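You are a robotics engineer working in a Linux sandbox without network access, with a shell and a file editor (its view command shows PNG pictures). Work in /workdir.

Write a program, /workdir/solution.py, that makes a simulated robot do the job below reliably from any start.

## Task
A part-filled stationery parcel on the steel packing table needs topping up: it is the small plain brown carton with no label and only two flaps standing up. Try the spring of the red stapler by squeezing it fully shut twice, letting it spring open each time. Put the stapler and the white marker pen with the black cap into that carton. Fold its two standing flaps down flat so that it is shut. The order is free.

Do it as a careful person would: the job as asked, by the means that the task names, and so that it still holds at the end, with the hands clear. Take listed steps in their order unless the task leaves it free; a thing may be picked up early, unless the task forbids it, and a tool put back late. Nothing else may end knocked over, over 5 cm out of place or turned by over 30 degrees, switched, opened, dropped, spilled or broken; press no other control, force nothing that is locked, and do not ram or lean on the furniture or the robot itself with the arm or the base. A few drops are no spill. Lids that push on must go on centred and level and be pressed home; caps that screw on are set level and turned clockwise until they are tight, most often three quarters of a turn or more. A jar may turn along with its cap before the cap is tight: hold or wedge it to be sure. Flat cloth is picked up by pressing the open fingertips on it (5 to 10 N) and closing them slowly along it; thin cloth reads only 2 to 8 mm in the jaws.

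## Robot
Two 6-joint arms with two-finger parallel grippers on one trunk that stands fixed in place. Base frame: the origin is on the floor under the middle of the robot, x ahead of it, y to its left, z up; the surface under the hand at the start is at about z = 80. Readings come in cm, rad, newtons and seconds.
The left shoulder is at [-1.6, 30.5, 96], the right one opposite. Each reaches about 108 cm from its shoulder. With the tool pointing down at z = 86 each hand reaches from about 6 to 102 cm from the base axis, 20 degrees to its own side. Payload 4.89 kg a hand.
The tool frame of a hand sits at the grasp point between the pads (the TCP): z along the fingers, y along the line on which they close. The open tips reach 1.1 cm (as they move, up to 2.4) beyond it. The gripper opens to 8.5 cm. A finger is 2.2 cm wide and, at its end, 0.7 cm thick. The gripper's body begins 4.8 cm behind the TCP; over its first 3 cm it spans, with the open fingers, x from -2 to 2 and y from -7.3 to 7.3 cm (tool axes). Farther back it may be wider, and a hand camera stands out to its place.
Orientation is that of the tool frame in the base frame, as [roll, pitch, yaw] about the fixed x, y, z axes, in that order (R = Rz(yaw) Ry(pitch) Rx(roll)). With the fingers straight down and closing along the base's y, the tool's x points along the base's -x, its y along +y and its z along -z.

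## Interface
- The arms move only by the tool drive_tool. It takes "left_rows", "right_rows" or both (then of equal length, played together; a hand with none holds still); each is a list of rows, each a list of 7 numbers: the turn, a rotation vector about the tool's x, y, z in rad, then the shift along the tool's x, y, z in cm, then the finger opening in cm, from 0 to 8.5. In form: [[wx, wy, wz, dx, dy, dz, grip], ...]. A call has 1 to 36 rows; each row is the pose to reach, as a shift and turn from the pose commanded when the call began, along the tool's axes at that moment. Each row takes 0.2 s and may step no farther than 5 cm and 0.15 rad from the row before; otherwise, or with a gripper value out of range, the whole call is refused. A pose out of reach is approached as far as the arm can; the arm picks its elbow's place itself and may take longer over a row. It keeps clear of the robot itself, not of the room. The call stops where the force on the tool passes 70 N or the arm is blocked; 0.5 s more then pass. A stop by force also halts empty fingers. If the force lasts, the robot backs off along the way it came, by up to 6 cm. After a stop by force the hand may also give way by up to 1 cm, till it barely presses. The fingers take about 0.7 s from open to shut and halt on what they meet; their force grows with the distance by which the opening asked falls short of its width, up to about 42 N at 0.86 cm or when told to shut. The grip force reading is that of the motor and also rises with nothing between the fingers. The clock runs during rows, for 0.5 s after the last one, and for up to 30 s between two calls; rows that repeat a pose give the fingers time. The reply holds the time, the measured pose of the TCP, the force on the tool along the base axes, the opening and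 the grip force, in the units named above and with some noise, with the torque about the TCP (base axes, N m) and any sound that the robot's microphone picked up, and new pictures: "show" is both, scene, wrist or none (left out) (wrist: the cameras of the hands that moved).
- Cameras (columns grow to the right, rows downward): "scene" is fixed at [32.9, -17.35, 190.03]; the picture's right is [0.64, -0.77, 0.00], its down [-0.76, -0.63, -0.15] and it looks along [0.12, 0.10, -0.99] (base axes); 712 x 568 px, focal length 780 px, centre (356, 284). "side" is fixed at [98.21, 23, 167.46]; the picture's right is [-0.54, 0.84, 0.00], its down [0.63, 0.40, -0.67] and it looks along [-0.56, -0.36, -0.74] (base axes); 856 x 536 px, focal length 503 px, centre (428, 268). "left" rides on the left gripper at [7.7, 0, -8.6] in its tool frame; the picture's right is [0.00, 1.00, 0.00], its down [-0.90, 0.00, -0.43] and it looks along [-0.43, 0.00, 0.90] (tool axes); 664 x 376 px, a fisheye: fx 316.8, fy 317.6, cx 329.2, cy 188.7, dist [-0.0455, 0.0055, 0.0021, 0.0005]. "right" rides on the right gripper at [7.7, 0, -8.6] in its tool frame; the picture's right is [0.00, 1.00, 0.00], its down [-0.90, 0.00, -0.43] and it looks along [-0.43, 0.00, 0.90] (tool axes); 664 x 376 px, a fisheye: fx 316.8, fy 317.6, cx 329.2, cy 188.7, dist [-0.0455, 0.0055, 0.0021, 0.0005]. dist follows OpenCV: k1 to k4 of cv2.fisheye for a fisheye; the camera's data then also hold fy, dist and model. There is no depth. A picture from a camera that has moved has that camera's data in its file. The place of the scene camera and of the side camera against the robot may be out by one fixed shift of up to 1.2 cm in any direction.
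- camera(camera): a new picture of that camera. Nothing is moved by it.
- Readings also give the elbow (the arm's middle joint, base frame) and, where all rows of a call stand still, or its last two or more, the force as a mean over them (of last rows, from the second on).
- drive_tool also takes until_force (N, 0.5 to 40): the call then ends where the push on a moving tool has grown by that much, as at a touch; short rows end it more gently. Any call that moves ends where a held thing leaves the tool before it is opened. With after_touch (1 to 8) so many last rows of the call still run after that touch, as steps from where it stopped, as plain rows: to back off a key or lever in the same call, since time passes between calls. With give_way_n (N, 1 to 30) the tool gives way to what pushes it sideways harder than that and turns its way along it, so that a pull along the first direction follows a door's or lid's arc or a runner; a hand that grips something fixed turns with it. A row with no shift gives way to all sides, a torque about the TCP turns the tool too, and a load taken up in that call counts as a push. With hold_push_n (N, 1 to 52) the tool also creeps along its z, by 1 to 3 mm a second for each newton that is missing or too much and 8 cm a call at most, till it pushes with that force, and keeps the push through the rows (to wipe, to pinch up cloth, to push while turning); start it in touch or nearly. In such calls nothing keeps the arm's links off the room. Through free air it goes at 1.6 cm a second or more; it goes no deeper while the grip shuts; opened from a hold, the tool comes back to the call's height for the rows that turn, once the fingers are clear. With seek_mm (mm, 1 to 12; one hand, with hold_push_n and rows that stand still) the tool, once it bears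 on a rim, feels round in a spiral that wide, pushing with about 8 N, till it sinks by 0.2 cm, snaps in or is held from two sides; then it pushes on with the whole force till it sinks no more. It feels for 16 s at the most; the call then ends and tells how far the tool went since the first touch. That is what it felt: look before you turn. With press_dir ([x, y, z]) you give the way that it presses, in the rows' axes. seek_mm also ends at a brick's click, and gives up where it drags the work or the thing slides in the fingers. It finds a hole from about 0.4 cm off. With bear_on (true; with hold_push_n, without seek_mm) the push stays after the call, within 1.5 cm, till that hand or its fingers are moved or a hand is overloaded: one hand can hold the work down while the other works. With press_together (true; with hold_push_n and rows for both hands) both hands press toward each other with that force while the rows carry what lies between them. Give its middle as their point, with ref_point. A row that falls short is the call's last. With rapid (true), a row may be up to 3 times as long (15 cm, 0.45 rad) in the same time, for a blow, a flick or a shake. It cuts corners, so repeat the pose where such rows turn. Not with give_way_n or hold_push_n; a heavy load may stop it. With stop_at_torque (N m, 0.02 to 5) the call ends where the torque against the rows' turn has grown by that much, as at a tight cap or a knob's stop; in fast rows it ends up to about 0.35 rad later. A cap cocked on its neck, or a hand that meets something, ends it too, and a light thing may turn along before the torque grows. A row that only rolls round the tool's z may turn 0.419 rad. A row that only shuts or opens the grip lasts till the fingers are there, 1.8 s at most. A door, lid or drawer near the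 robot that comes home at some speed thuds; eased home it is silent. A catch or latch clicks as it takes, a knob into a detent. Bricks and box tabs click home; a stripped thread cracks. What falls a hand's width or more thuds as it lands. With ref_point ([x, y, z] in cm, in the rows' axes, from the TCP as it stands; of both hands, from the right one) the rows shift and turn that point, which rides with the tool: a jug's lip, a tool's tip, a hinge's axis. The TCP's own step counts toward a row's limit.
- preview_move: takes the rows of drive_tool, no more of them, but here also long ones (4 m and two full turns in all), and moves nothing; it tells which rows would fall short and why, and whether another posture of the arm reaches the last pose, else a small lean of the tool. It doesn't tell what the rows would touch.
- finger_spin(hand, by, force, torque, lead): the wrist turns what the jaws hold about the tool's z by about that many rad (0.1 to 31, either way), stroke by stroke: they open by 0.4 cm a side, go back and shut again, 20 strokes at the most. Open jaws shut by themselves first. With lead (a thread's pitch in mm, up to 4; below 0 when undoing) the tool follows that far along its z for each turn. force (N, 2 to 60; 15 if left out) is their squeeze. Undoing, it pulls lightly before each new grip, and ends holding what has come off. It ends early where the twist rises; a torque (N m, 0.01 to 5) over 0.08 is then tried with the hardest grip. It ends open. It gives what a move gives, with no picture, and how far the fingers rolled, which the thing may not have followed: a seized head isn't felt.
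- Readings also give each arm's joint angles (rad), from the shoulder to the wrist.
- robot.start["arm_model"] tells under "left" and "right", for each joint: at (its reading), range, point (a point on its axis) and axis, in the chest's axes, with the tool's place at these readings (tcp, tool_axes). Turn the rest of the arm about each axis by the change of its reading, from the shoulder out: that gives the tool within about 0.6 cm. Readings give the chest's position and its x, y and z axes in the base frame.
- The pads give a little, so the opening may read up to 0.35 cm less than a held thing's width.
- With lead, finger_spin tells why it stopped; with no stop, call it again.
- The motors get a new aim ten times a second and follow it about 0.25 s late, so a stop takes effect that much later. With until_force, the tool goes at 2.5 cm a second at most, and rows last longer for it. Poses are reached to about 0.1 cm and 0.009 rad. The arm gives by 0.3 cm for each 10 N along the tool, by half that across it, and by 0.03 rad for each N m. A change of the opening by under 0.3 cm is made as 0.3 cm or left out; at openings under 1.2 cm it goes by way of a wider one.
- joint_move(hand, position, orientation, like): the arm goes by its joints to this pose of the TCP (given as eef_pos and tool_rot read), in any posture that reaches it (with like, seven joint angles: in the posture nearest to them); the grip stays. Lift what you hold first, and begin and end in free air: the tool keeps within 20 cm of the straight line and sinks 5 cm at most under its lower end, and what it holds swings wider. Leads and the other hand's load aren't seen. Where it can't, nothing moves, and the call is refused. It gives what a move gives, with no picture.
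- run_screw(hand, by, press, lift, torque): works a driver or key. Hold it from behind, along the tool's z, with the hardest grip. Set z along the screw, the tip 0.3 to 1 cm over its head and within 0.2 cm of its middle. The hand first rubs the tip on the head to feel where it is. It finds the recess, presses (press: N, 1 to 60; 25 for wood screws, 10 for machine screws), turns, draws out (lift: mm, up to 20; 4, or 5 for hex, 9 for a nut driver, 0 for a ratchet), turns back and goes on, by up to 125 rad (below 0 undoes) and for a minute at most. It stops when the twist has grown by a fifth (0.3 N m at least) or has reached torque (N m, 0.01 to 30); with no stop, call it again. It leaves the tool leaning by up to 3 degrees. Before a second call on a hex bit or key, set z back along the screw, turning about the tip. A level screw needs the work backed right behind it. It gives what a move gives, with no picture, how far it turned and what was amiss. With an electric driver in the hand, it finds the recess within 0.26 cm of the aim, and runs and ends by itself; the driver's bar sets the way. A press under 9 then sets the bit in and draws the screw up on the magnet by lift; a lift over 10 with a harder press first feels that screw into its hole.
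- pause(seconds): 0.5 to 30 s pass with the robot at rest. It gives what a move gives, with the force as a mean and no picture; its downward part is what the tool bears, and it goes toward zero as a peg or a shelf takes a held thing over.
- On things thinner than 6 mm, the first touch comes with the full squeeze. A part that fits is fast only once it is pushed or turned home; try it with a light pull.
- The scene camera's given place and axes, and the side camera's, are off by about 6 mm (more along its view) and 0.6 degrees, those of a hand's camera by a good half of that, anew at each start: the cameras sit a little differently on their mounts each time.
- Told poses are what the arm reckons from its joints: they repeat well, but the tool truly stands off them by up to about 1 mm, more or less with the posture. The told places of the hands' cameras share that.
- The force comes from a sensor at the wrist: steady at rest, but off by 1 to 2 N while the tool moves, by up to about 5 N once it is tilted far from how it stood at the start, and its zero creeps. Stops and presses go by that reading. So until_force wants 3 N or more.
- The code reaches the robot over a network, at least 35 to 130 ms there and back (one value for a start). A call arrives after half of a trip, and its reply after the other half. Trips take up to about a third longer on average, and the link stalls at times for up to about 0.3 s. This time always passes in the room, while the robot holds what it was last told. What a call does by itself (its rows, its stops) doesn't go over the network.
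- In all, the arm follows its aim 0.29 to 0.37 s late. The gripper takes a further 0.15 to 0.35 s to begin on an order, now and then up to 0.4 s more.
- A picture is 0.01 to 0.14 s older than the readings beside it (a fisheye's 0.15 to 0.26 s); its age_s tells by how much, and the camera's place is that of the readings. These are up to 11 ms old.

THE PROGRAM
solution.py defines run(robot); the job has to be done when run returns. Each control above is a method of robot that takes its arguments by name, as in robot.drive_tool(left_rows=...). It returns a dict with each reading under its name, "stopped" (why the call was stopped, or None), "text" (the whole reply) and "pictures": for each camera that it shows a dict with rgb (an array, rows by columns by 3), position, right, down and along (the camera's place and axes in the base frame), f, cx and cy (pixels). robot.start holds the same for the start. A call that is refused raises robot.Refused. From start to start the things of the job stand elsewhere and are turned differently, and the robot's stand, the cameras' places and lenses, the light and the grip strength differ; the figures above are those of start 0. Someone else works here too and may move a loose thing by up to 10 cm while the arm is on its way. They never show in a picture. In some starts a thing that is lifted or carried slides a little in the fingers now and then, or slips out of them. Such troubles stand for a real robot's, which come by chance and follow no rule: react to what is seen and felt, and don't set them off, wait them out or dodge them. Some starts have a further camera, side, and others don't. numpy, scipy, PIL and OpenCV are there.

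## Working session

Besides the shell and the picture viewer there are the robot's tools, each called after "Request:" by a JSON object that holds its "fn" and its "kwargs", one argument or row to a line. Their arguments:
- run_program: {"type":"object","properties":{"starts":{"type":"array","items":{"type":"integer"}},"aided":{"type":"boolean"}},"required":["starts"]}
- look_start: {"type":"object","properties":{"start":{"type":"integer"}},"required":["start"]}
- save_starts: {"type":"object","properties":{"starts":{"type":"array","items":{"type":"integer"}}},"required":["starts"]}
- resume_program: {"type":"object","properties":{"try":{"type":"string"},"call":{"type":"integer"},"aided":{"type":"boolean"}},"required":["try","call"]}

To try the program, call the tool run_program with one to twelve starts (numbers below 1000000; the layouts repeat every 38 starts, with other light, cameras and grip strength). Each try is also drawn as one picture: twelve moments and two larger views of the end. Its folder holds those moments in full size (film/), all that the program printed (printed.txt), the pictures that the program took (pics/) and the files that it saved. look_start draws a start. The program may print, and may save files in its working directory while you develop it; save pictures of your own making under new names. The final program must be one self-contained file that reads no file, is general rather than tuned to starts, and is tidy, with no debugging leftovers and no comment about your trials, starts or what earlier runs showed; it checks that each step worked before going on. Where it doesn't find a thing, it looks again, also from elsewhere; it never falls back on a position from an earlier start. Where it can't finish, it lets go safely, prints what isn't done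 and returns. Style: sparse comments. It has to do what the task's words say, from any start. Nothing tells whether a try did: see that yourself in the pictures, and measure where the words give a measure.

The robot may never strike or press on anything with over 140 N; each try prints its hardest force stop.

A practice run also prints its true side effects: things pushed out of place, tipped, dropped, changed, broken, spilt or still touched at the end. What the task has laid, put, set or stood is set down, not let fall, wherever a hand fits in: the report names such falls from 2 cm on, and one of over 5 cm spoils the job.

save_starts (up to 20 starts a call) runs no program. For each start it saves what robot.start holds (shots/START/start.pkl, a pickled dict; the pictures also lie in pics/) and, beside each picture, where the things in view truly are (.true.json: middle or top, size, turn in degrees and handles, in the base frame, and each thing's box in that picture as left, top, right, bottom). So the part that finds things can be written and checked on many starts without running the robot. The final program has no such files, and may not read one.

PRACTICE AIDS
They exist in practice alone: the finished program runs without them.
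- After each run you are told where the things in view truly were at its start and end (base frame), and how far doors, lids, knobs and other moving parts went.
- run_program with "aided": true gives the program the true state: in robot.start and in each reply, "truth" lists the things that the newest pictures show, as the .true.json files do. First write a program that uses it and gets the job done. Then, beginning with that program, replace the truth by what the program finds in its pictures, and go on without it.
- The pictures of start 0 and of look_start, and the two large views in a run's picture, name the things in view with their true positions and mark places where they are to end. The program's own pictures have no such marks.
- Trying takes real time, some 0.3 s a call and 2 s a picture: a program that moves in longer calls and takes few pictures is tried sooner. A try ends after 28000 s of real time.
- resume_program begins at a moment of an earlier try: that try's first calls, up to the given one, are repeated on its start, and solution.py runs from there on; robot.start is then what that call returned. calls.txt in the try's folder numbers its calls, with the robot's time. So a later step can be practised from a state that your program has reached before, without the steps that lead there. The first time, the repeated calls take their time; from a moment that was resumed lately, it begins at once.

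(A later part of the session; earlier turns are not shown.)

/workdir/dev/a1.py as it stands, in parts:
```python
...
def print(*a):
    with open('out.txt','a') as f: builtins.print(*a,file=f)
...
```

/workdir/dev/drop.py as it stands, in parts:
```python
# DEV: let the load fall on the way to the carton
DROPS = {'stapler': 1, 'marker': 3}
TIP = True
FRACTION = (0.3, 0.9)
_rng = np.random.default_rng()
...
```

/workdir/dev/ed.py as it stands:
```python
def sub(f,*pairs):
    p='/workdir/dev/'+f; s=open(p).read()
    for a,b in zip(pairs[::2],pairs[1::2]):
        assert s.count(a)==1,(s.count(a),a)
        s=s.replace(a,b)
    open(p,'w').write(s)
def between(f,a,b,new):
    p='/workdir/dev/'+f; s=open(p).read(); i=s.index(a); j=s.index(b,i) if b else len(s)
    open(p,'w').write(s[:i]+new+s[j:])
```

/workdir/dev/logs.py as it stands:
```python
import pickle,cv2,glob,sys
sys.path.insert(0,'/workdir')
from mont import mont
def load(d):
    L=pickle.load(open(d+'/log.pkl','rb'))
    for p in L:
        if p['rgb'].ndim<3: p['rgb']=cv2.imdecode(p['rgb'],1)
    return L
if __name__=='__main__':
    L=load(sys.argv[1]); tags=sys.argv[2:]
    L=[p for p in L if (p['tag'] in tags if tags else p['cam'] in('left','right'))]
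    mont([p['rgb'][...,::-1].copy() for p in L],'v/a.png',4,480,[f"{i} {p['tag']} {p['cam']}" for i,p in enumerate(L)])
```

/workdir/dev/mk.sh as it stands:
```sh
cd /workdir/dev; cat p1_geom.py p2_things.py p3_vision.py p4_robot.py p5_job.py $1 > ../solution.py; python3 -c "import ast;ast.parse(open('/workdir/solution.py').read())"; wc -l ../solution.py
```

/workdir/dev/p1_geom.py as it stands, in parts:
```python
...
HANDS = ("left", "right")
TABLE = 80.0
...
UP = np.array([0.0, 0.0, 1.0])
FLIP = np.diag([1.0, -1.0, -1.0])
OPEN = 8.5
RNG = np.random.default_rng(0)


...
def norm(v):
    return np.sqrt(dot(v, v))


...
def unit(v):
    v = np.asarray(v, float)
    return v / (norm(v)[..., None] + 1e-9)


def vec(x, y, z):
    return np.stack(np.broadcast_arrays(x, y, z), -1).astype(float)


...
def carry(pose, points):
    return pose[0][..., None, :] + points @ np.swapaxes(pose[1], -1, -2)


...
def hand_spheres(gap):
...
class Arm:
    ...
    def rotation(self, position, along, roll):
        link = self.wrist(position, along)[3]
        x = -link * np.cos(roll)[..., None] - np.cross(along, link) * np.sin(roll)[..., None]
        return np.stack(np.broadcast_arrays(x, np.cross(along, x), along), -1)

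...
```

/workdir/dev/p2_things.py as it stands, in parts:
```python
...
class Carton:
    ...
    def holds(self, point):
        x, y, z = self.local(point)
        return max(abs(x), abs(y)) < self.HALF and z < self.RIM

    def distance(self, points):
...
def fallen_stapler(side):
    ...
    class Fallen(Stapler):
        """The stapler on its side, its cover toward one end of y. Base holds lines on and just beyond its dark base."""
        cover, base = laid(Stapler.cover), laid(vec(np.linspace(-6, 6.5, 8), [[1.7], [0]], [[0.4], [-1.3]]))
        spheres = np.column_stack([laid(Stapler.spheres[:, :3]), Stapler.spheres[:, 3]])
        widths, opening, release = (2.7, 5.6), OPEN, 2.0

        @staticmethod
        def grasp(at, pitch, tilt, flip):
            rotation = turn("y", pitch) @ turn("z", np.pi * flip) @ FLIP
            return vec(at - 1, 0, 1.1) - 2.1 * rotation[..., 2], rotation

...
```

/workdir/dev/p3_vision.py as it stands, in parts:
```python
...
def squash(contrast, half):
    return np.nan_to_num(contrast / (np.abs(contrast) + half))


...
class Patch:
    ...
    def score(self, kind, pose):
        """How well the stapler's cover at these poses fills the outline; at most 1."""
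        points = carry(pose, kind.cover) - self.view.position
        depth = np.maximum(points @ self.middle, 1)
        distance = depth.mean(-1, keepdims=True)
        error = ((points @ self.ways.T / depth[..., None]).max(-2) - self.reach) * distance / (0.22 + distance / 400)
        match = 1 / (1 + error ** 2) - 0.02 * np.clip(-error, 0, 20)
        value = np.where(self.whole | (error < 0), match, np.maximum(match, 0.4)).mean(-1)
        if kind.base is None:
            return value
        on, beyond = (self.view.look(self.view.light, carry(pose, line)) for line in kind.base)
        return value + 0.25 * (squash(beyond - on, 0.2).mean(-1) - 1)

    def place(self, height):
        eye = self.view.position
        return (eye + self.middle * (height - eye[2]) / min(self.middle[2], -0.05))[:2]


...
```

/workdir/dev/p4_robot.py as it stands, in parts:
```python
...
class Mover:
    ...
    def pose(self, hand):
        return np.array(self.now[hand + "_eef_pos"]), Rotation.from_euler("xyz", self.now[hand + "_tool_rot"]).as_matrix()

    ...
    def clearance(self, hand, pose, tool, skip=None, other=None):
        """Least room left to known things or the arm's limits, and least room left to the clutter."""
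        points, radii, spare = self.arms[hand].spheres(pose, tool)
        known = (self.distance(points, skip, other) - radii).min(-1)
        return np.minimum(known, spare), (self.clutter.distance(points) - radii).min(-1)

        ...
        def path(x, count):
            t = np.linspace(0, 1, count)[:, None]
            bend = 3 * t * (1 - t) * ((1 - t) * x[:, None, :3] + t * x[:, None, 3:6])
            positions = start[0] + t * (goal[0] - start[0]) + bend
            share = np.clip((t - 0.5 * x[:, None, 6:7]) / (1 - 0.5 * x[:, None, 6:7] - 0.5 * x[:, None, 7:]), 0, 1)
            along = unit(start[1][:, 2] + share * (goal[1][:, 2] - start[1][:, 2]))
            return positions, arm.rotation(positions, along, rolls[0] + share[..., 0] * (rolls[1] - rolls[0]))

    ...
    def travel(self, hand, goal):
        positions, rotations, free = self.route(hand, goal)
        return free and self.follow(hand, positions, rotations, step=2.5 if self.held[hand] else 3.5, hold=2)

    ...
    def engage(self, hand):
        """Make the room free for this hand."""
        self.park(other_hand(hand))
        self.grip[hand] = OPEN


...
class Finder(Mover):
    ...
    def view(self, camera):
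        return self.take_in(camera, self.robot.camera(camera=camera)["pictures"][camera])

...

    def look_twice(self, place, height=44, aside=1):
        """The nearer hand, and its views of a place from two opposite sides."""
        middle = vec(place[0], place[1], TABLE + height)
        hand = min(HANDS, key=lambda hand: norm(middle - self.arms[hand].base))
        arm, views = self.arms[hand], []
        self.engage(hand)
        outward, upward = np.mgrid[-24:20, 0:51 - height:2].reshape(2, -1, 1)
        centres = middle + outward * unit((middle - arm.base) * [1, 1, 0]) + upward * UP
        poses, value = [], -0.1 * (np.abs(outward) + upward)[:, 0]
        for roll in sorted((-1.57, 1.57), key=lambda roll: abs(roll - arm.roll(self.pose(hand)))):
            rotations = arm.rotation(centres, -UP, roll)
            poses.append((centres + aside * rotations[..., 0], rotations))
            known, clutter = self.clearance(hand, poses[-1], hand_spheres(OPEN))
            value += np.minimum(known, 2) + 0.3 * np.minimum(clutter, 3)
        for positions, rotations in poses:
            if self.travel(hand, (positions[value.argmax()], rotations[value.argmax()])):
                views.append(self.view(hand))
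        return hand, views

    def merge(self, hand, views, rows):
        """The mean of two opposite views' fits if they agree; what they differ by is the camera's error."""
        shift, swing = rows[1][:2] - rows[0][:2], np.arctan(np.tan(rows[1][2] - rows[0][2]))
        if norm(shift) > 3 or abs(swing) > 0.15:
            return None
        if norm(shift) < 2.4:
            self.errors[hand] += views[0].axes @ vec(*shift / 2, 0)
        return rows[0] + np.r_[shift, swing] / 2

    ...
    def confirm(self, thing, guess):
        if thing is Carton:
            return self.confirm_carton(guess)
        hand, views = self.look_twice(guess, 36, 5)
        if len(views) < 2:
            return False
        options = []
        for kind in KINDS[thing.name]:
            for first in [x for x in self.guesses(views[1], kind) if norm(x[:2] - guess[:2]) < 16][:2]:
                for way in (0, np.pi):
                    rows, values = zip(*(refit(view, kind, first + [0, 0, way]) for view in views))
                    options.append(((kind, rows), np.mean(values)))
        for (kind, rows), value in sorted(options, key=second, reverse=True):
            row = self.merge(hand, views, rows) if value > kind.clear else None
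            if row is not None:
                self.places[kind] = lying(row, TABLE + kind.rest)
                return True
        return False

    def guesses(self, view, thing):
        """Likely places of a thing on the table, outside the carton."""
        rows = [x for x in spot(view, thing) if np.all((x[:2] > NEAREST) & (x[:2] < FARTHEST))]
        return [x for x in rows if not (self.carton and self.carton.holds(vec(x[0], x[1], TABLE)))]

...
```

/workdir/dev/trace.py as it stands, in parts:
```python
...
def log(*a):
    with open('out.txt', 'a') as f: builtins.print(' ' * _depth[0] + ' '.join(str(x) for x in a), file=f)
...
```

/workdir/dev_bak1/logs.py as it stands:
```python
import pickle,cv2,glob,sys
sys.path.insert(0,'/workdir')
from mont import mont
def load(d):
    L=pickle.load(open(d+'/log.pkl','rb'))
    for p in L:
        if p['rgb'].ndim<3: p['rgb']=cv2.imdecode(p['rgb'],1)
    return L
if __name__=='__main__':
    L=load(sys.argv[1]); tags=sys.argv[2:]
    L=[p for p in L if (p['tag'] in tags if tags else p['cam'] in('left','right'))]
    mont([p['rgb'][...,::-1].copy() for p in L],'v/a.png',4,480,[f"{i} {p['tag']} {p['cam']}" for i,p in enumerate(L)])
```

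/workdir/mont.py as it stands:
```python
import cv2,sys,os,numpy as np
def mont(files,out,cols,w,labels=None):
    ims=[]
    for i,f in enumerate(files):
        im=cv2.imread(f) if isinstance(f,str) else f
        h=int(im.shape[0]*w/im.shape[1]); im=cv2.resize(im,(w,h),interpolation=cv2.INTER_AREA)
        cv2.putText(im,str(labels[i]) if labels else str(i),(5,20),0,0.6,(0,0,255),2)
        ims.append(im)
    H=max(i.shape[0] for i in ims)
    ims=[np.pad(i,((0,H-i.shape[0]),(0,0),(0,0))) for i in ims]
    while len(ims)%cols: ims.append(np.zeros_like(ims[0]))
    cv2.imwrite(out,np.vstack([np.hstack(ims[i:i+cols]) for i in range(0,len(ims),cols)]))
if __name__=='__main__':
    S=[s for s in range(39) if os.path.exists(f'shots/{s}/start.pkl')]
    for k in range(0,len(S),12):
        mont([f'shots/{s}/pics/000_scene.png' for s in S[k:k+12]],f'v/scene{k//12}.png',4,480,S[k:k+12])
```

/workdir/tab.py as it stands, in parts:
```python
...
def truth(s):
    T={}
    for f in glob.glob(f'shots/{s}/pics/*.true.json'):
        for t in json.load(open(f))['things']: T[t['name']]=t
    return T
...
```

```bash
cd /workdir && python3 - <<'EOF'
import sys; sys.path.insert(0,'dev')
from ed import *
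sub('p3_vision.py','(squash(beyond - on, 0.2).mean(-1) - 1)','(squash(beyond - on, 0.2).mean(-1) - 0.75)')
sub('p2_things.py','        widths, opening, release = (2.7, 5.6), OPEN, 2.0\n','        widths, opening, release, clear = (2.7, 5.6), OPEN, 2.0, 0.52\n')
between('p4_robot.py','    def look_twice','    def merge','''    def look_twice(self, place, height=44, aside=1):
        """The nearer hand, and its views of a place from two opposite sides that the carton does not block."""
        target = vec(place[0], place[1], TABLE + 1)
        hand = min(HANDS, key=lambda hand: norm(target - self.arms[hand].base))
        arm, poses, views = self.arms[hand], [], []
        self.engage(hand)
        outward, upward, swing = np.mgrid[-24:20, 0:51 - height:2, -1.2:1.3:0.4].reshape(3, -1)
        centres = target + np.outer(outward, unit((target - arm.base) * [1, 1, 0])) + np.outer(height - 1 + upward, UP)
        value = -0.1 * (np.abs(outward) + upward) - 0.3 * np.abs(swing)
        for roll in sorted((-1.57, 1.57), key=lambda roll: abs(roll - arm.roll(self.pose(hand)))):
            rotations = arm.rotation(centres, -UP, roll + swing)
            poses.append((centres + aside * rotations[..., 0], rotations))
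            known, clutter = self.clearance(hand, poses[-1], hand_spheres(OPEN))
            value += np.minimum(known, 2) + 0.3 * np.minimum(clutter, 3)
            if self.carton and not self.carton.holds(target):
                sight = np.linspace(target, carry(poses[-1], HAND_CAMERA[None])[:, 0], 20)
                value += 0.2 * np.minimum(self.carton.distance(sight).min(0), 6)
        for positions, rotations in poses:
            if self.travel(hand, (positions[value.argmax()], rotations[value.argmax()])):
                views.append(self.view(hand))
        return hand, views

''')
sub('p1_geom.py','OPEN = 8.5\n','OPEN = 8.5\nHAND_CAMERA = np.array([7.7, 0.0, -8.6])\n')
sub('p4_robot.py','''            for first in [x for x in self.guesses(views[1], kind) if norm(x[:2] - guess[:2]) < 16][:2]:
''','''            near = [[x for x in self.guesses(view, kind) if norm(x[:2] - guess[:2]) < 16] for view in views]
            for first in near[0][:1] + near[1][:2]:
''')
EOF
sed -n '/def confirm(self/,/def guesses/p' dev/p4_robot.py; sh dev/mk.sh trace.py; time python3 dev/mock.py 13 | tail -2
```

```text
    def confirm(self, thing, guess):
        if thing is Carton:
            return self.confirm_carton(guess)
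        hand, views = self.look_twice(guess, 36, 5)
        if len(views) < 2:
            return False
        options = []
        for kind in KINDS[thing.name]:
            near = [[x for x in self.guesses(view, kind) if norm(x[:2] - guess[:2]) < 16] for view in views]
            for first in near[0][:1] + near[1][:2]:
                for way in (0, np.pi):
                    rows, values = zip(*(refit(view, kind, first + [0, 0, way]) for view in views))
                    options.append(((kind, rows), np.mean(values)))
        for (kind, rows), value in sorted(options, key=second, reverse=True):
            row = self.merge(hand, views, rows) if value > kind.clear else None
            if row is not None:
                self.places[kind] = lying(row, TABLE + kind.rest)
                return True
        return False

    def guesses(self, view, thing):
1291 ../solution.py
Done.
13 [] presses 2 in [True, True] flaps [1.6 1.6] t 220 calls 95 pics 20 room 0.6  /tmp/mock4851
real	0m18.438s
user	0m17.841s
sys	0m0.776s
```

```bash
cd /workdir && python3 - <<'EOF'
import sys; sys.path.insert(0,'dev')
from ed import *
sub('p4_robot.py','''        outward, upward, swing = np.mgrid[-24:20, 0:51 - height:2, -1.2:1.3:0.4].reshape(3, -1)
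''','''        widest = 1.2 if self.carton and not self.carton.holds(target) else 0
        outward, upward, swing = np.mgrid[-24:20:2, 0:51 - height:3, -widest:widest + 0.1:0.4].reshape(3, -1)
''','''            if self.carton and not self.carton.holds(target):
''','''            if widest:
''')
sub('drop.py',"DROPS = {'stapler': 1, 'marker': 3}\nTIP = True","DROPS = {'stapler': 2, 'marker': 3}\nTIP = False","FRACTION = (0.3, 0.9)","FRACTION = (0.3, 0.62)")
EOF
sh dev/mk.sh trace.py; time python3 dev/mock.py 13 | tail -2;  sh dev/mk.sh "trace.py drop.py"
```

```text
1292 ../solution.py
Done.
13 [] presses 2 in [True, True] flaps [1.6 1.6] t 210 calls 95 pics 20 room 1.1  /tmp/mock4874
1321 ../solution.py
real	0m18.297s
user	0m17.850s
sys	0m0.632s
```

Request:
{"fn": "run_program", "kwargs": {
  "starts": [1,11,30,37],
  "aided": true
}}

```text
start 1: the program ran to its end; ended at 442 s after 136 calls; force stops 0; side effects: marker was dropped, not set down; marker pen was let fall 23 cm into its place; picture: runs/013_start1/film.png
truly, at the start (base frame, cm): stapler arm middle [53.5, 20.4, 84.1], turned to -0.0 degrees (shut 0.0, open 9.0); stapler middle [53.5, 20.6, 81.6], turned -86.0 degrees; plain parcel carton top [50.7, -21.1, 80.6], turned -86.0 degrees; marker pen middle [67.8, -3.2, 80.9], turned 79.0 degrees; plain parcel carton front flap middle [41.2, -21.8, 104.8], turned to 1.7 degrees (shut 90.0, open -10.0); plain parcel carton back flap middle [60.0, -20.4, 104.8], turned to 3.4 degrees (shut 90.0, open -10.0); plain parcel carton right flap middle [51.4, -29.6, 95.6], turned to 168.0 degrees (shut 90.0, open -10.0); plain parcel carton left flap middle [50.0, -12.6, 95.6], turned to 168.0 degrees (shut 90.0, open -10.0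); long parcel carton left flap middle [48.2, -59.6, 104.9], turned to 1.4 degrees (shut 90.0, open -10.0); plain parcel carton middle [50.7, -21.1, 90.1], turned -86.0 degrees; brown tape roll middle [50.7, -21.1, 83.1], turned -90.0 degrees; long parcel carton back flap middle [59.7, -67.4, 104.8], turned to -7.0 degrees (shut 90.0, open -10.0)
truly, at the end (base frame, cm): stapler arm middle [53.5, 20.4, 84.1], turned to -0.0 degrees (shut 0.0, open 9.0); stapler middle [53.5, 20.6, 81.6], turned -86.0 degrees; plain parcel carton top [50.7, -21.2, 80.6], turned -86.0 degrees; marker pen middle [51.5, -4.8, 81.0], turned 46.0 degrees; plain parcel carton front flap middle [41.2, -21.9, 104.8], turned to 1.7 degrees (shut 90.0, open -10.0); plain parcel carton back flap middle [60.0, -20.5, 104.8], turned to 3.4 degrees (shut 90.0, open -10.0); long parcel carton front flap middle [37.8, -69.2, 104.7], turned to -10.0 degrees (shut 90.0, open -10.0); long parcel carton left flap middle [48.2, -59.6, 104.9], turned to 1.4 degrees (shut 90.0, open -10.0); long parcel carton right flap middle [49.6, -77.1, 104.9], turned to 0.0 degrees (shut 90.0, open -10.0); long parcel carton back flap middle [59.7, -67.4, 104.8], turned to -7.0 degrees (shut 90.0, open -10.0); long parcel carton middle [48.9, -68.3, 90.1], turned -85.0 degrees
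truly, parts that move: stapler arm turns from 0 (shut) to 9 (open) degrees: -0 at the start, -0 to -0 on the way, -0 at the end; plain parcel carton front flap turns from 90 (shut) to -10 (open) degrees: 1.7 at the start, 1.7 to 1.7 on the way, 1.7 at the end; plain parcel carton back flap turns from 90 (shut) to -10 (open) degrees: 3.4 at the start, 3.4 to 3.4 on the way, 3.4 at the end; plain parcel carton right flap turns from 90 (shut) to -10 (open) degrees: 168 at the start, 168 to 168 on the way, 168 at the end; plain parcel carton left flap turns from 90 (shut) to -10 (open) degrees: 168 at the start, 168 to 168 on the way, 168 at the end; long parcel carton left flap turns from 90 (shut) to -10 (open) degrees: 1.4 at the start, 1.4 to 1.4 on the way, 1.4 at the end; long parcel carton back flap turns from 90 (shut) to -10 (open) degrees: -7 at the start, -7 to -7 on the way, -7 at the end; long parcel carton front flap turns from 90 (shut) to -10 (open) degrees: -10 at the start, -10 to -10 on the way, -10 at the end
Trouble: the marker could not be put in
Not done: squeeze the stapler twice, pack the marker, pack the stapler, fold the flaps shut

start 11: the program ran to its end; ended at 551 s after 204 calls; force stops 0; side effects: stapler was dropped, not set down; stapler was let fall 28 cm into its place; picture: runs/013_start11/film.png
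truly, at the start (base frame, cm): stapler arm middle [60.8, 22.1, 84.1], turned to -0.0 degrees (shut 0.0, open 9.0); stapler middle [60.8, 22.0, 81.6], turned 110.0 degrees; plain parcel carton top [50.7, -0.4, 80.6], turned -86.0 degrees; marker pen middle [66.8, 38.5, 80.9], turned -143.0 degrees; plain parcel carton front flap middle [41.2, -1.1, 104.8], turned to 1.7 degrees (shut 90.0, open -10.0); plain parcel carton back flap middle [60.0, 0.3, 104.8], turned to 3.4 degrees (shut 90.0, open -10.0); plain parcel carton right flap middle [51.4, -8.9, 95.6], turned to 168.0 degrees (shut 90.0, open -10.0); plain parcel carton left flap middle [50.0, 8.1, 95.6], turned to 168.0 degrees (shut 90.0, open -10.0); long parcel carton left flap middle [48.2, -38.9, 104.9], turned to 1.4 degrees (shut 90.0, open -10.0); plain parcel carton middle [50.7, -0.4, 90.1], turned -86.0 degrees; brown tape roll middle [50.7, -0.4, 83.1], turned -90.0 degrees; long parcel carton front flap middle [37.8, -48.5, 104.7], turned to -10.0 degrees (shut 90.0, open -10.0)
truly, at the end (base frame, cm): stapler arm middle [52.2, 27.9, 81.5], turned to -0.0 degrees (shut 0.0, open 9.0); stapler middle [51.9, 27.7, 84.0], turned -91.0 degrees; plain parcel carton top [50.7, -0.4, 80.6], turned -86.0 degrees; marker pen middle [52.9, 1.6, 86.4], turned 145.0 degrees; plain parcel carton front flap middle [41.2, -1.1, 104.8], turned to 1.7 degrees (shut 90.0, open -10.0); plain parcel carton back flap middle [60.0, 0.3, 104.8], turned to 3.4 degrees (shut 90.0, open -10.0); long parcel carton front flap middle [37.8, -48.5, 104.7], turned to -10.0 degrees (shut 90.0, open -10.0); long parcel carton right flap middle [49.6, -56.4, 104.9], turned to 0.0 degrees (shut 90.0, open -10.0); long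 parcel carton left flap middle [48.2, -38.9, 104.9], turned to 1.4 degrees (shut 90.0, open -10.0); long parcel carton back flap middle [59.7, -46.7, 104.8], turned to -7.0 degrees (shut 90.0, open -10.0); long parcel carton middle [48.9, -47.6, 90.1], turned -85.0 degrees
truly, parts that move: stapler arm turns from 0 (shut) to 9 (open) degrees: -0 at the start, -0 to 9 on the way, -0 at the end; plain parcel carton front flap turns from 90 (shut) to -10 (open) degrees: 1.7 at the start, 1.7 to 1.7 on the way, 1.7 at the end; plain parcel carton back flap turns from 90 (shut) to -10 (open) degrees: 3.4 at the start, 3.4 to 3.4 on the way, 3.4 at the end; plain parcel carton right flap turns from 90 (shut) to -10 (open) degrees: 168 at the start, 168 to 168 on the way, 168 at the end; plain parcel carton left flap turns from 90 (shut) to -10 (open) degrees: 168 at the start, 168 to 168 on the way, 168 at the end; long parcel carton left flap turns from 90 (shut) to -10 (open) degrees: 1.4 at the start, 1.4 to 1.4 on the way, 1.4 at the end; long parcel carton front flap turns from 90 (shut) to -10 (open) degrees: -10 at the start, -10 to -10 on the way, -10 at the end; long parcel carton right flap turns from 90 (shut) to -10 (open) degrees: 0 at the start, 0 to 0 on the way, 0 at the end
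Trouble: the stapler fell and was not found again
Not done: pack the stapler, fold the flaps shut

start 30: the program ran to its end; ended at 533 s after 192 calls; force stops 0; side effects: cracker case left flap was changed; picture: runs/013_start30/film.png
truly, at the start (base frame, cm): stapler arm middle [49.5, 28.8, 84.1], turned to -0.0 degrees (shut 0.0, open 9.0); stapler middle [49.6, 28.7, 81.6], turned 134.0 degrees; plain parcel carton top [53.3, -17.9, 80.6], turned -86.0 degrees; marker pen middle [72.5, 25.4, 80.9], turned 43.0 degrees; plain parcel carton front flap middle [43.8, -18.6, 104.8], turned to 1.7 degrees (shut 90.0, open -10.0); plain parcel carton back flap middle [62.6, -17.2, 104.8], turned to 3.4 degrees (shut 90.0, open -10.0); plain parcel carton left flap middle [52.6, -9.4, 95.6], turned to 168.0 degrees (shut 90.0, open -10.0); rice cracker case front flap middle [78.0, -0.6, 106.8], turned to 97.2 degrees (shut 90.0, open -10.0); plain parcel carton right flap middle [54.0, -26.4, 95.6], turned to 168.0 degrees (shut 90.0, open -10.0)
truly, at the end (base frame, cm): stapler arm middle [50.8, -18.0, 89.7], turned to -0.0 degrees (shut 0.0, open 9.0); stapler middle [50.9, -18.1, 87.2], turned 138.0 degrees; marker pen middle [55.3, -16.4, 86.5], turned -37.0 degrees; plain parcel carton front flap middle [48.6, -18.3, 99.9], turned to 90.1 degrees (shut 90.0, open -10.0); plain parcel carton back flap middle [58.0, -17.5, 99.9], turned to 90.0 degrees (shut 90.0, open -10.0); long parcel carton front flap middle [40.4, -66.0, 104.7], turned to -10.0 degrees (shut 90.0, open -10.0); long parcel carton left flap middle [50.8, -56.4, 104.9], turned to 1.4 degrees (shut 90.0, open -10.0); long parcel carton right flap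 middle [52.2, -73.9, 104.9], turned to 0.0 degrees (shut 90.0, open -10.0); long parcel carton back flap middle [62.3, -64.2, 104.8], turned to -7.0 degrees (shut 90.0, open -10.0); long parcel carton middle [51.5, -65.1, 90.1], turned -85.0 degrees
truly, parts that move: stapler arm turns from 0 (shut) to 9 (open) degrees: -0 at the start, -0 to 9 on the way, -0 at the end; plain parcel carton front flap turns from 90 (shut) to -10 (open) degrees: 1.7 at the start, 1.7 to 90.1 on the way, 90.1 at the end; plain parcel carton back flap turns from 90 (shut) to -10 (open) degrees: 3.4 at the start, 3.4 to 90.1 on the way, 90 at the end; plain parcel carton left flap turns from 90 (shut) to -10 (open) degrees: 168 at the start, 168 to 168.1 on the way, 168.1 at the end; rice cracker case front flap turns from 90 (shut) to -10 (open) degrees: 97.2 at the start, 97.2 to 97.3 on the way, 97.3 at the end; plain parcel carton right flap turns from 90 (shut) to -10 (open) degrees: 168 at the start, 168 to 168.1 on the way, 168.1 at the end; long parcel carton front flap turns from 90 (shut) to -10 (open) degrees: -10 at the start, -10 to -10 on the way, -10 at the end; long parcel carton left flap turns from 90 (shut) to -10 (open) degrees: 1.4 at the start, 1.4 to 1.4 on the way, 1.4 at the end
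Done.

start 37: the program ran to its end; ended at 601 s after 219 calls; force stops 0; side effects: none; picture: runs/013_start37/film.png
truly, at the start (base frame, cm): stapler arm middle [56.4, 51.0, 84.1], turned to -0.0 degrees (shut 0.0, open 9.0); stapler middle [56.5, 50.9, 81.6], turned 147.0 degrees; plain parcel carton top [50.7, 4.2, 80.6], turned -86.0 degrees; marker pen middle [68.1, 36.7, 80.9], turned -114.0 degrees; plain parcel carton front flap middle [41.2, 3.5, 104.8], turned to 1.7 degrees (shut 90.0, open -10.0); plain parcel carton back flap middle [60.0, 4.9, 104.8], turned to 3.4 degrees (shut 90.0, open -10.0); plain parcel carton right flap middle [51.4, -4.3, 95.6], turned to 168.0 degrees (shut 90.0, open -10.0); plain parcel carton left flap middle [50.0, 12.7, 95.6], turned to 168.0 degrees (shut 90.0, open -10.0); long parcel carton left flap middle [48.2, -34.3, 104.9], turned to 1.4 degrees (shut 90.0, open -10.0); plain parcel carton middle [50.7, 4.2, 90.1], turned -86.0 degrees; brown tape roll middle [50.7, 4.2, 83.1], turned -90.0 degrees; long parcel carton front flap middle [37.8, -43.9, 104.7], turned to -10.0 degrees (shut 90.0, open -10.0); half packed parcel carton left flap middle [81.1, 67.3, 104.9], turned to -6.2 degrees (shut 90.0, open -10.0)
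truly, at the end (base frame, cm): stapler arm middle [51.9, 3.5, 89.7], turned to -0.0 degrees (shut 0.0, open 9.0); stapler middle [51.8, 3.4, 87.2], turned 42.0 degrees; marker pen middle [48.3, 5.8, 86.5], turned -134.0 degrees; plain parcel carton front flap middle [46.0, 3.8, 99.9], turned to 90.1 degrees (shut 90.0, open -10.0); plain parcel carton back flap middle [55.4, 4.5, 99.9], turned to 90.0 degrees (shut 90.0, open -10.0); long parcel carton front flap middle [37.8, -43.9, 104.7], turned to -10.0 degrees (shut 90.0, open -10.0); long parcel carton right flap middle [49.6, -51.8, 104.9], turned to 0.0 degrees (shut 90.0, open -10.0); long parcel carton left flap middle [48.2, -34.3, 104.9], turned to 1.4 degrees (shut 90.0, open -10.0); long parcel carton back flap middle [59.7, -42.1, 104.8], turned to -7.0 degrees (shut 90.0, open -10.0)
truly, parts that move: stapler arm turns from 0 (shut) to 9 (open) degrees: -0 at the start, -0 to 9 on the way, -0 at the end; plain parcel carton front flap turns from 90 (shut) to -10 (open) degrees: 1.7 at the start, 1.7 to 90.1 on the way, 90.1 at the end; plain parcel carton back flap turns from 90 (shut) to -10 (open) degrees: 3.4 at the start, 3.4 to 90.1 on the way, 90 at the end; plain parcel carton right flap turns from 90 (shut) to -10 (open) degrees: 168 at the start, 168 to 168.1 on the way, 168.1 at the end; plain parcel carton left flap turns from 90 (shut) to -10 (open) degrees: 168 at the start, 168 to 168.1 on the way, 168.1 at the end; long parcel carton left flap turns from 90 (shut) to -10 (open) degrees: 1.4 at the start, 1.4 to 1.4 on the way, 1.4 at the end; long parcel carton front flap turns from 90 (shut) to -10 (open) degrees: -10 at the start, -10 to -10 on the way, -10 at the end; half packed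 parcel carton left flap turns from 90 (shut) to -10 (open) degrees: -6.2 at the start, -6.2 to -6.2 on the way, -6.2 at the end
Done.
```

```bash
cd /workdir && cut -c1-140 runs/013_start30/out.txt | grep -v "refit\|< \|push\|merge\|touch_cov\|press_shut\|still_there.*True" | sed -n '1,200p' | grep -v "plan_grasp\|> pick_up\|> close_in\|> stow\|> lost\|> trace" | head -90; python3 - <<'EOF'
import sys; sys.path.insert(0,'dev')
from logs import *
L=load('runs/013_start30')
for k in L[-1]['truth']:
    if 'cracker case' in k and 'flap' in k: print(k,L[-1]['truth'][k]['centre'],[(i,p['truth'][k]['now']) for i,p in enumerate(L) if k in p['truth'] and (i==0 or k not in L[i-1]['truth'] or abs(L[i-1]['truth'][k]['now']-p['truth'][k]['now'])>0.3)])
EOF
```

```text
> find carton t=0
 pic 0 scene 
 pic 1 side 
 > confirm carton [ 52.07 -18.15   0.07] t=8
  pic 2 right [52.35, -19.18, 127.1]
  pic 3 right [51.87, -17.18, 127.0]
  fit_carton [ 52.07 -18.15   0.07] 7 1.57 = ([ 53.6  -17.6    0.07] 0.91 0.61)
  fit_carton [ 52.07 -18.15   0.07] 7 1.57 = ([ 52.74 -18.1    0.08] 0.98 0.60)
  fit_flaps (([ 53.6  -17.6    0.07]) ([ 52.74 -18.1    0.07])) -0.27 0.70 = (0.04 0.07)
> find marker t=24
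 > confirm marker [71.3  24.88  0.75] t=24
  pic 4 left [67.8, 28.54, 115.87]
  pic 5 left [74.79, 21.19, 116.0]
 > confirm marker [71.72 24.77  0.75] t=43
  pic 6 left [71.4, 19.75, 116.03]
  pic 7 left [71.97, 29.67, 115.97]
> find stapler t=58
 > confirm stapler [48.61 28.11 -0.8 ] t=58
  pic 8 left [48.68, 33.16, 115.96]
  pic 9 left [48.58, 23.04, 116.06]
> pack marker t=70
  pic 10 left [73.98, 26.93, 93.77]
  pic 11 left [74.03, 27.01, 87.31]
  plan_berth left [-2.48  0.52 -0.24 -0.54] = (([ 50.96 -16.23  86.5 ]) 1.30)
  ! t=96 left [63.76, 15.19, 104.04] [0.0, 0.0, -0.5] 2.44 ['heard: thud']
  DROP at [63.76, 15.19, 104.04] 9 17
  travel left ([ 49.74 -17.84 105.3 ]) = False
    > find marker t=98
     # truth marker pen [72.5, 25.4, 80.9] 43.0 -> [62.0, 18.4, 81.0] -11.0 54
     pic 12 scene 
     pic 13 side 
     > confirm marker [60.96 17.83 -0.18] t=103
      pic 14 left [60.14, 12.95, 116.01]
      pic 15 left [61.8, 22.74, 116.0]
  pic 16 left [63.22, 18.18, 93.74]
  pic 17 left [63.35, 18.03, 87.18]
  plan_berth left [ 0.71 -0.58  0.19  0.56] = (([ 50.87 -16.55  86.5 ]) 1.26)
  ! t=143 left [55.0, 9.11, 107.0] [0.1, 0.1, -0.4] 2.24 ['heard: thud']
  DROP at [55.0, 9.11, 107.0] 5 14
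  travel left ([ 51.98 -15.98 105.28]) = False
    > find marker t=145
     # truth marker pen [62.0, 18.4, 81.0] -11.0 -> [55.8, 13.5, 81.0] -27.0 54
     pic 18 scene 
     pic 19 side 
     > confirm marker [54.76 12.92 -0.47] t=150
      pic 20 left [53.31, 8.11, 115.96]
      pic 21 left [56.25, 17.65, 115.99]
  pic 22 left [57.16, 13.01, 93.74]
  pic 23 left [57.36, 13.23, 87.23]
  plan_berth left [ 0.72 -0.81  0.03  0.54] = (([ 50.82 -16.7   86.5 ]) 1.28)
  ! t=190 left [57.31, 4.62, 108.33] [0.2, -0.1, -0.7] 2.32 ['heard: thud']
  DROP at [57.31, 4.62, 108.33] 6 14
  travel left ([ 52.1  -15.96 105.32]) = False
    > find marker t=192
     # truth marker pen [55.8, 13.5, 81.0] -27.0 -> [57.5, 4.4, 80.8] -44.0 36
     pic 24 scene 
     pic 25 side 
     > confirm marker [56.53  3.96 -0.76] t=197
      pic 26 left [54.43, -0.59, 115.92]
      pic 27 left [58.69, 8.44, 116.01]
  pic 28 left [56.87, 5.18, 93.76]
  pic 29 left [57.05, 5.18, 87.23]
  plan_berth left [-0.71  1.16  0.38  0.14] = (([ 55.6  -16.54  86.5 ]) 1.13)
  # truth marker pen [57.5, 4.4, 80.8] -44.0 -> [55.2, -16.4, 103.3] -37.0 36
  pic 30 left [54.69, -16.03, 105.33]
  fit_carton [ 53.17 -17.85   0.07] 11 0.50 = ([ 53.38 -17.93   0.07] 0.68 0.44)
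  > let_go_inside left ([ 55.6  -16.54  86.5 ]) t=250
   # truth marker pen [55.2, -16.4, 103.3] -37.0 -> [55.4, -16.4, 86.5] -37.0 36
   pic 31 left [54.82, -16.0, 105.33]
   packed marker = (([ 55.4  -16.19  86.5 ]) 0.59)
> try_spring  t=260
 plan_press  = (left ([4.2 0.  7.8]))
  pic 32 left [52.54, 25.67, 98.84]
  pic 33 left [52.56, 25.79, 92.34]
 ! t=284 left [52.77, 25.54, 86.85] [1.9, -4.9, 8.2] 0.0 ['heard: thud']
 ! t=299 left [52.8, 25.6, 86.87] [0.4, -1.8, 7.9] 0.0 ['heard: thud']
> pack stapler t=313
  pic 34 right [50.76, 27.76, 96.01]
  pic 35 right [50.25, 28.11, 89.48]
  plan_berth right [ 2.44  0.99  0.66 -0.33] = (([ 51.5  -18.45  85.6 ]) 1.20)
  ! t=348 right [51.11, 14.73, 108.52] [-0.1, 0.5, 0.0] 4.08 ['heard: thud']
  DROP at [51.11, 14.73, 108.52] 7 19
  travel right ([ 50.42 -17.66 107.56]) = False
    > find stapler t=351
     # truth stapler [49.6, 28.7, 81.6] 134.0 -> [51.4, 16.9, 81.6] 130.0 0
     pic 36 scene 
     pic 37 side 
     > confirm stapler [50.41 16.23 -0.88] t=358
      pic 38 left [51.72, 21.03, 116.11]
      pic 39 left [49.11, 11.46, 116.02]
rice cracker case front flap [79.7, 1.5, 106.8] [(0, 97.2)]
rice cracker case right flap [90.9, -11.2, 114.2] [(2, 26.9)]
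rice cracker case left flap [96.3, 18.1, 112.0] [(4, -43.9), (5, -54.4)]
```

```bash
cd /workdir && cat tab.py | head -12; sed -n 1,52p dev/mock.py | cut -c1-220; python3 - <<'EOF'
import sys; sys.path.insert(0,'dev')
from logs import *
L=load('runs/013_start30'); T=L[-1]['truth']
for k in T:
    if 'rice' in k or 'half' in k or 'custard puff case' in k: print({a:b for a,b in T[k].items() if a not in('moves','shut_open','handles')})
print([k for k in T])
EOF
```

```text
import pickle,json,glob,os
import numpy as np
def truth(s):
    T={}
    for f in glob.glob(f'shots/{s}/pics/*.true.json'):
        for t in json.load(open(f))['things']: T[t['name']]=t
    return T
if __name__=='__main__':
  names=set()
  for s in sorted(int(x) for x in os.listdir('shots')):
    if not os.path.exists(f'shots/{s}/start.pkl'): continue
    d=pickle.load(open(f'shots/{s}/start.pkl','rb'))
"""Kinematic mock with stubbed vision: exercises the control flow of solution.py. usage: mock.py start scenario..."""
import sys,os,pickle,runpy; sys.path.insert(0,'/workdir'); sys.path.insert(0,'/workdir/dev')
import numpy as np
from tab import truth
import lib
s=int(sys.argv[1]); SC=set(sys.argv[2:]); os.chdir('/workdir'); st=lib.start(s); T=truth(s)
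src=open('/workdir/solution.py').read(); body,_,tr=src.partition('# DEV tracing')
G={}; exec(compile(body,'solution.py','exec'),G); globals().update({k:v for k,v in G.items() if not k.startswith('__')})
c0=lib.tcarton(T); W=dict(carton=Carton(*lib.tc(T),c0.flaps)); P={Pen:lying(lib.tpen(T),80.9),Stapler:lying(lib.tstapler(T),80)}
class Refused(Exception): pass
def once(k):
    if k in SC: SC.discard(k); print('EVENT',k); return True
class Robot:
    Refused=Refused
    def __init__(s):
        s.start=st; s.pose={h:lib.rpose(st,h) for h in HANDS}; s.gap=dict.fromkeys(HANDS,8.5); s.held=dict.fromkeys(HANDS); s.t=0; s.presses=0; s.down=False; s.calls=0; s.pics=0; s.minroom=9; s.arms={h:Arm(st,h) for h in
    def force(s,h):
        p=compose(invert(P[Stapler]),s.pose[h])[0]
        if s.gap[h]>0.5 or abs(p[0]-4.2)>2 or abs(p[1])>1.5: return 0,0
        f=max(0,8.3-p[2])*3.5+max(0,6.77-p[2])*27
        if (f>6)!=s.down: s.down=f>6; s.presses+=s.down
        return f,f*0.03
    def read(s,stopped=None):
        r=dict(t=s.t,stopped=stopped,text=stopped or '',pictures={}); s.calls+=1
        for h in HANDS:
            f,g=s.force(h); r[h+'_eef_pos']=(s.pose[h][0]+g*UP).round(2).tolist(); r[h+'_tool_rot']=Rotation.from_matrix(s.pose[h][1]).as_euler('xyz').tolist(); r[h+'_finger_gap']=s.gap[h]; r[h+'_contact_force']=[0,0,f]
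        return r
    def pause(s,seconds): s.t+=seconds; return s.read()
    def drop(s,h):
        th=s.held[h][0]; s.held[h]=None; x=row_of(P[th]); inside=W['carton'].holds(vec(x[0],x[1],85)); P[th]=lying(x,80+th.rest+5.6*inside)
    def drive_tool(s,left_rows=None,right_rows=None,until_force=None):
        h='left' if left_rows else 'right'; rows=np.array(left_rows or right_rows); assert 1<=len(rows)<=36; base=last=s.pose[h]; s.t+=.5
        for row in rows:
            p=compose(base,(row[3:6],Rotation.from_rotvec(row[:3]).as_matrix())); s.t+=.2
            assert norm(p[0]-last[0])<=5 and angle_between(p[1],last[1])<=.15 and 0<=row[6]<=8.5,row
            pts,rad,spare=s.arms[h].spheres(p,hand_spheres(s.gap[h]))
            if spare<-1: print('UNREACHABLE',h,p[0],spare); return s.read('blocked')
            if s.gap[h]>0.5 and W['carton'].flaps.max()<1: s.minroom=min(s.minroom,(W['carton'].distance(pts)-rad).min())
            if s.held[h] and W['carton'].holds(p[0]) and p[0][2]<last[0][2] and p[0][2]<95 and ('block' in SC or once('block1')): return s.read('force')
            s.pose[h]=last=p
            for th in P:
                d=norm(P[th][0]-p[0])
                if d<12 and once('move'+th.name): P[th]=lying(row_of(P[th])+[4,6,1],80+th.rest)
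                if d<4 and once('late'+th.name): P[th]=lying(row_of(P[th])+[4,6,1],80+th.rest)
                if d<12 and once('far'+th.name): P[th]=lying(row_of(P[th])+[-3,25,1],80+th.rest)
            if s.held[h]:
                th,ins=s.held[h]; P[th]=compose(p,ins); a=norm(P[th][0][:2]-W['carton'].pose[0][:2]); z=P[th][0][2]
                if a<16 and once('carton'): W['carton']=Carton(*(row_of(W['carton'].pose)+[3,-4,.2]),W['carton'].flaps)
                if row[6]>s.gap[h]: s.drop(h); s.gap[h]=row[6]
                elif (z>83 and once('slip'+th.name)) or (z>96 and a>16 and once('fall'+th.name)) or (a<5 and z<98 and once('in'+th.name)):
                    s.drop(h); s.gap[h]=0; return s.read('held thing left the tool')
            else:
{'name': 'rice cracker case front flap', 'centre': [79.7, 1.5, 106.8], 'axis': [0.18, 0.98, 0.0], 'pivot': [72.8, 2.8, 107.7], 'now': 97.3}
{'name': 'rice cracker case right flap', 'centre': [90.9, -11.2, 114.2], 'axis': [-0.98, 0.18, 0.0], 'pivot': [90.3, -14.3, 108.0], 'now': 26.9}
{'name': 'rice cracker case left flap', 'centre': [96.3, 18.1, 112.0], 'axis': [0.98, -0.18, 0.0], 'pivot': [95.3, 12.5, 108.0], 'now': -54.4}
{'name': 'half packed parcel carton front flap', 'centre': [84.9, 52.0, 104.8], 'axis': [-1.0, 0.06, 0.0], 'pivot': [84.9, 52.2, 99.9], 'now': -2.2}
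{'name': 'half packed parcel carton left flap', 'centre': [76.1, 62.3, 104.9], 'axis': [0.06, 1.0, 0.0], 'pivot': [76.7, 62.3, 100.2], 'now': -6.2}
{'name': 'rice cracker bag', 'centre': [89.6, -0.3, 92.9], 'size': [25.0, 6.9, 24.5], 'yaw': -101.0, 'tilt': 0, 'foot_top_z': [80.6, 105.1]}
{'name': 'rice cracker case', 'centre': [92.8, -0.9, 94.0], 'size': [27.6, 41.0, 28.0], 'yaw': -101.0, 'tilt': 0, 'foot_top_z': [80.0, 107.9]}
['stapler arm', 'stapler', 'plain parcel carton', 'marker pen', 'plain parcel carton front flap', 'plain parcel carton back flap', 'plain parcel carton left flap', 'rice cracker case front flap', 'plain parcel carton right flap', 'long parcel carton front flap', 'long parcel carton left flap', 'long parcel carton right flap', 'long parcel carton back flap', 'long parcel carton', 'rice cracker case right flap', 'brown tape roll', 'rice cracker case left flap', 'half packed parcel carton front flap', 'chilli cracker bag', 'half packed parcel carton left flap', 'rice cracker bag', 'snack catalogue', 'rice cracker case']
```

```bash
cd /workdir && cat > dev/room.py <<'EOF'
import sys,glob,pickle; sys.path.insert(0,'/workdir/dev'); sys.path.insert(0,'/workdir')
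import numpy as np
from tab import truth
STARTS=[i for i in range(38) if i!=6]
ALL={s:truth(s) for s in STARTS}
for d in sorted(glob.glob('/workdir/runs/0*_start*/log.pkl')):
    s=int(d.split('start')[1].split('/')[0])%38
    try: L=pickle.load(open(d,'rb'))
    except Exception: continue
    for p in L:
        for k,t in (p.get('truth') or {}).items():
            if s in ALL: ALL[s].setdefault(k,t)
pickle.dump(ALL,open('/workdir/dev/all.pkl','wb'))
names=sorted({k for T in ALL.values() for k in T})
for k in names:
    if 'plain' in k or 'stapler' in k or 'marker' in k: continue
    E=[T[k] for T in ALL.values() if k in T]; c=np.array([e['centre'] for e in E])
    print(k,len(E),c.min(0),c.max(0),E[0].get('size',''),sorted({e.get('now',e.get('yaw')) for e in E})[:6])
EOF
python3 dev/room.py
```

```text
Traceback (most recent call last):
  File "/workdir/dev/room.py", line 11, in <module>
    for k,t in (p.get('truth') or {}).items():
               ^^^^^^^^^^^^^^^^^^^^^^^^^^^^
AttributeError: 'list' object has no attribute 'items'
```

```bash
cd /workdir && sed -i "s/for k,t in (p.get('truth') or {}).items():/for k,t in (p['truth'].items() if isinstance(p.get('truth'),dict) else ()):/" dev/room.py && python3 dev/room.py; sed -n 1,25p dev/b2.py | cut -c1-200
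```

```text
brown tape roll 23 [ 45.7 -38.6  83.1] [63.5  4.2 83.1] [10.7, 10.7, 5.0] [-90.0, -89.0]
chilli cracker bag 6 [42.5 59.3 82.1] [ 88.1 121.   99.4] [13.0, 4.2, 17.9] [-90.0, -4.0, -3.0]
chocolate bar 2 [43.  89.  80.7] [43.  99.  80.7] [16.5, 7.6, 1.3] [0.0]
custard puff bag 1 [ 90.4 -70.   94.2] [ 90.4 -70.   94.2] [27.5, 6.6, 27.1] [-97.0]
custard puff case 2 [ 94.  -70.4  95.4] [ 94.  -65.4  95.4] [30.0, 42.8, 30.8] [-97.0]
custard puff case back flap 1 [107.8 -72.1 109.3] [107.8 -72.1 109.3]  [99.9]
custard puff case front flap 10 [ 75.2 -73.7 109.4] [ 85.2 -63.7 109.4]  [99.0]
custard puff case left flap 6 [ 95.6 -61.9 118.1] [100.6 -51.9 118.1]  [9.9]
custard puff case right flap 2 [ 92.  -86.2 118.1] [ 92.  -81.2 118.1]  [-8.0]
flat sample box 1 [72.8 88.2 82.5] [72.8 88.2 82.5] [16.0, 11.0, 5.0] [-90.0]
half packed parcel carton 2 [90.5 66.8 90.1] [90.5 66.8 90.1] [18.0, 19.6, 20.2] [-3.0]
half packed parcel carton front flap 5 [ 84.9  52.  104.8] [ 89.9  57.  104.8]  [-2.2]
half packed parcel carton left flap 5 [ 76.1  62.3 104.9] [ 81.1  67.3 104.9]  [-6.2]
half packed parcel carton right flap 1 [ 99.4  66.3 104.9] [ 99.4  66.3 104.9]  [-1.1]
long parcel carton 9 [ 43.9 -84.7  90.1] [ 51.5 -43.   90.1] [18.0, 20.8, 20.2] [-85.0]
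long parcel carton back flap 25 [ 54.7 -84.9 104.8] [ 72.5 -42.1 104.8]  [-7.0]
long parcel carton front flap 25 [ 32.8 -86.7 104.7] [ 50.6 -43.9 104.7]  [-10.0]
long parcel carton left flap 33 [ 43.2 -77.1 104.9] [ 61.  -34.3 104.9]  [1.4]
long parcel carton right flap 17 [ 44.6 -93.5 104.9] [ 62.4 -51.8 104.9]  [0.0]
noodle cup 1 [ 63.  116.   85.3] [ 63.  116.   85.3] [9.2, 9.2, 10.5] [-70.0]
rice cracker bag 14 [81.2 -7.  92.8] [104.6   4.1  92.9] [25.0, 6.9, 24.5] [-95.0]
rice cracker case 12 [91.3 -6.7 94. ] [101.3   3.3  94. ] [27.6, 41.0, 28.0] [-95.0]
rice cracker case back flap 2 [109.5  -2.9 106.7] [109.5   2.1 106.7]  [98.0]
rice cracker case front flap 18 [ 78.   -5.6 106.8] [ 88.    4.4 106.8]  [97.2]
rice cracker case left flap 10 [ 92.8  11.7 113. ] [102.9  21.7 113.6]  [-43.9, -36.6]
rice cracker case right flap 17 [ 90.4 -17.2 114.2] [100.4  -7.2 114.2]  [26.9]
snack catalogue 14 [35.4 27.1 80.2] [53.2 70.  81.1] [21.0, 14.8, 0.4] [-88.0, -87.0, -85.0]
import sys,time; sys.path.insert(0,'/workdir/dev')
from lib import *
class R: pass
def job(s,move=0):
    r=R(); r.start=dict(start(s)); j=Job(r); T=truth(s); j.carton=tcarton(T); j.clutter.update(j.carton)
    j.places={Pen:lying(tpen(T),80.9),Stapler:lying(tstapler(T),80)}
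    return j
def room(j,thing,hand,a,g,x):
    G=(a[0][None],a[1][None]); k,v=j.room_outside(hand,thing,G,thing.opening); i,_=j.room_inside(hand,thing,(g[0][None],g[1][None]),x[None])
    cl=j.clearance(hand,raised(compose(j.places[thing],G),(0,5,11)),hand_spheres(thing.opening),thing)[1].min()
    return '%s in %.2f out %.1f cl %4.1f at %4.1f p %5.2f t %5.2f l %5.2f|'%(hand[0],i[0],k[0],min(cl,9),g[0][0],np.arcsin(g[1][0,2]),angle_between(a[1],g[1]),x[3]*thing.lean)
if __name__=='__main__':
  for s in [int(a) for a in sys.argv[1:]] or STARTS:
    j=job(s); o='%2d y%3.0f '%(s,j.carton.pose[0][1]); t0=time.time()
    for thing in (Pen,Stapler):
        if thing is Stapler:
            h,g=j.plan_press(); o+='press %s %.1f|'%(h[0],j.room_outside(h,Stapler,(g[0][None],g[1][None]),OPEN)[0][0])
        hand,a,g,x=j.plan_grasp(thing); o+=room(j,thing,hand,a,g,x); j.places[thing]=j.berth(thing,x)
    print(o,'%.0fs'%(time.time()-t0),flush=True)
```

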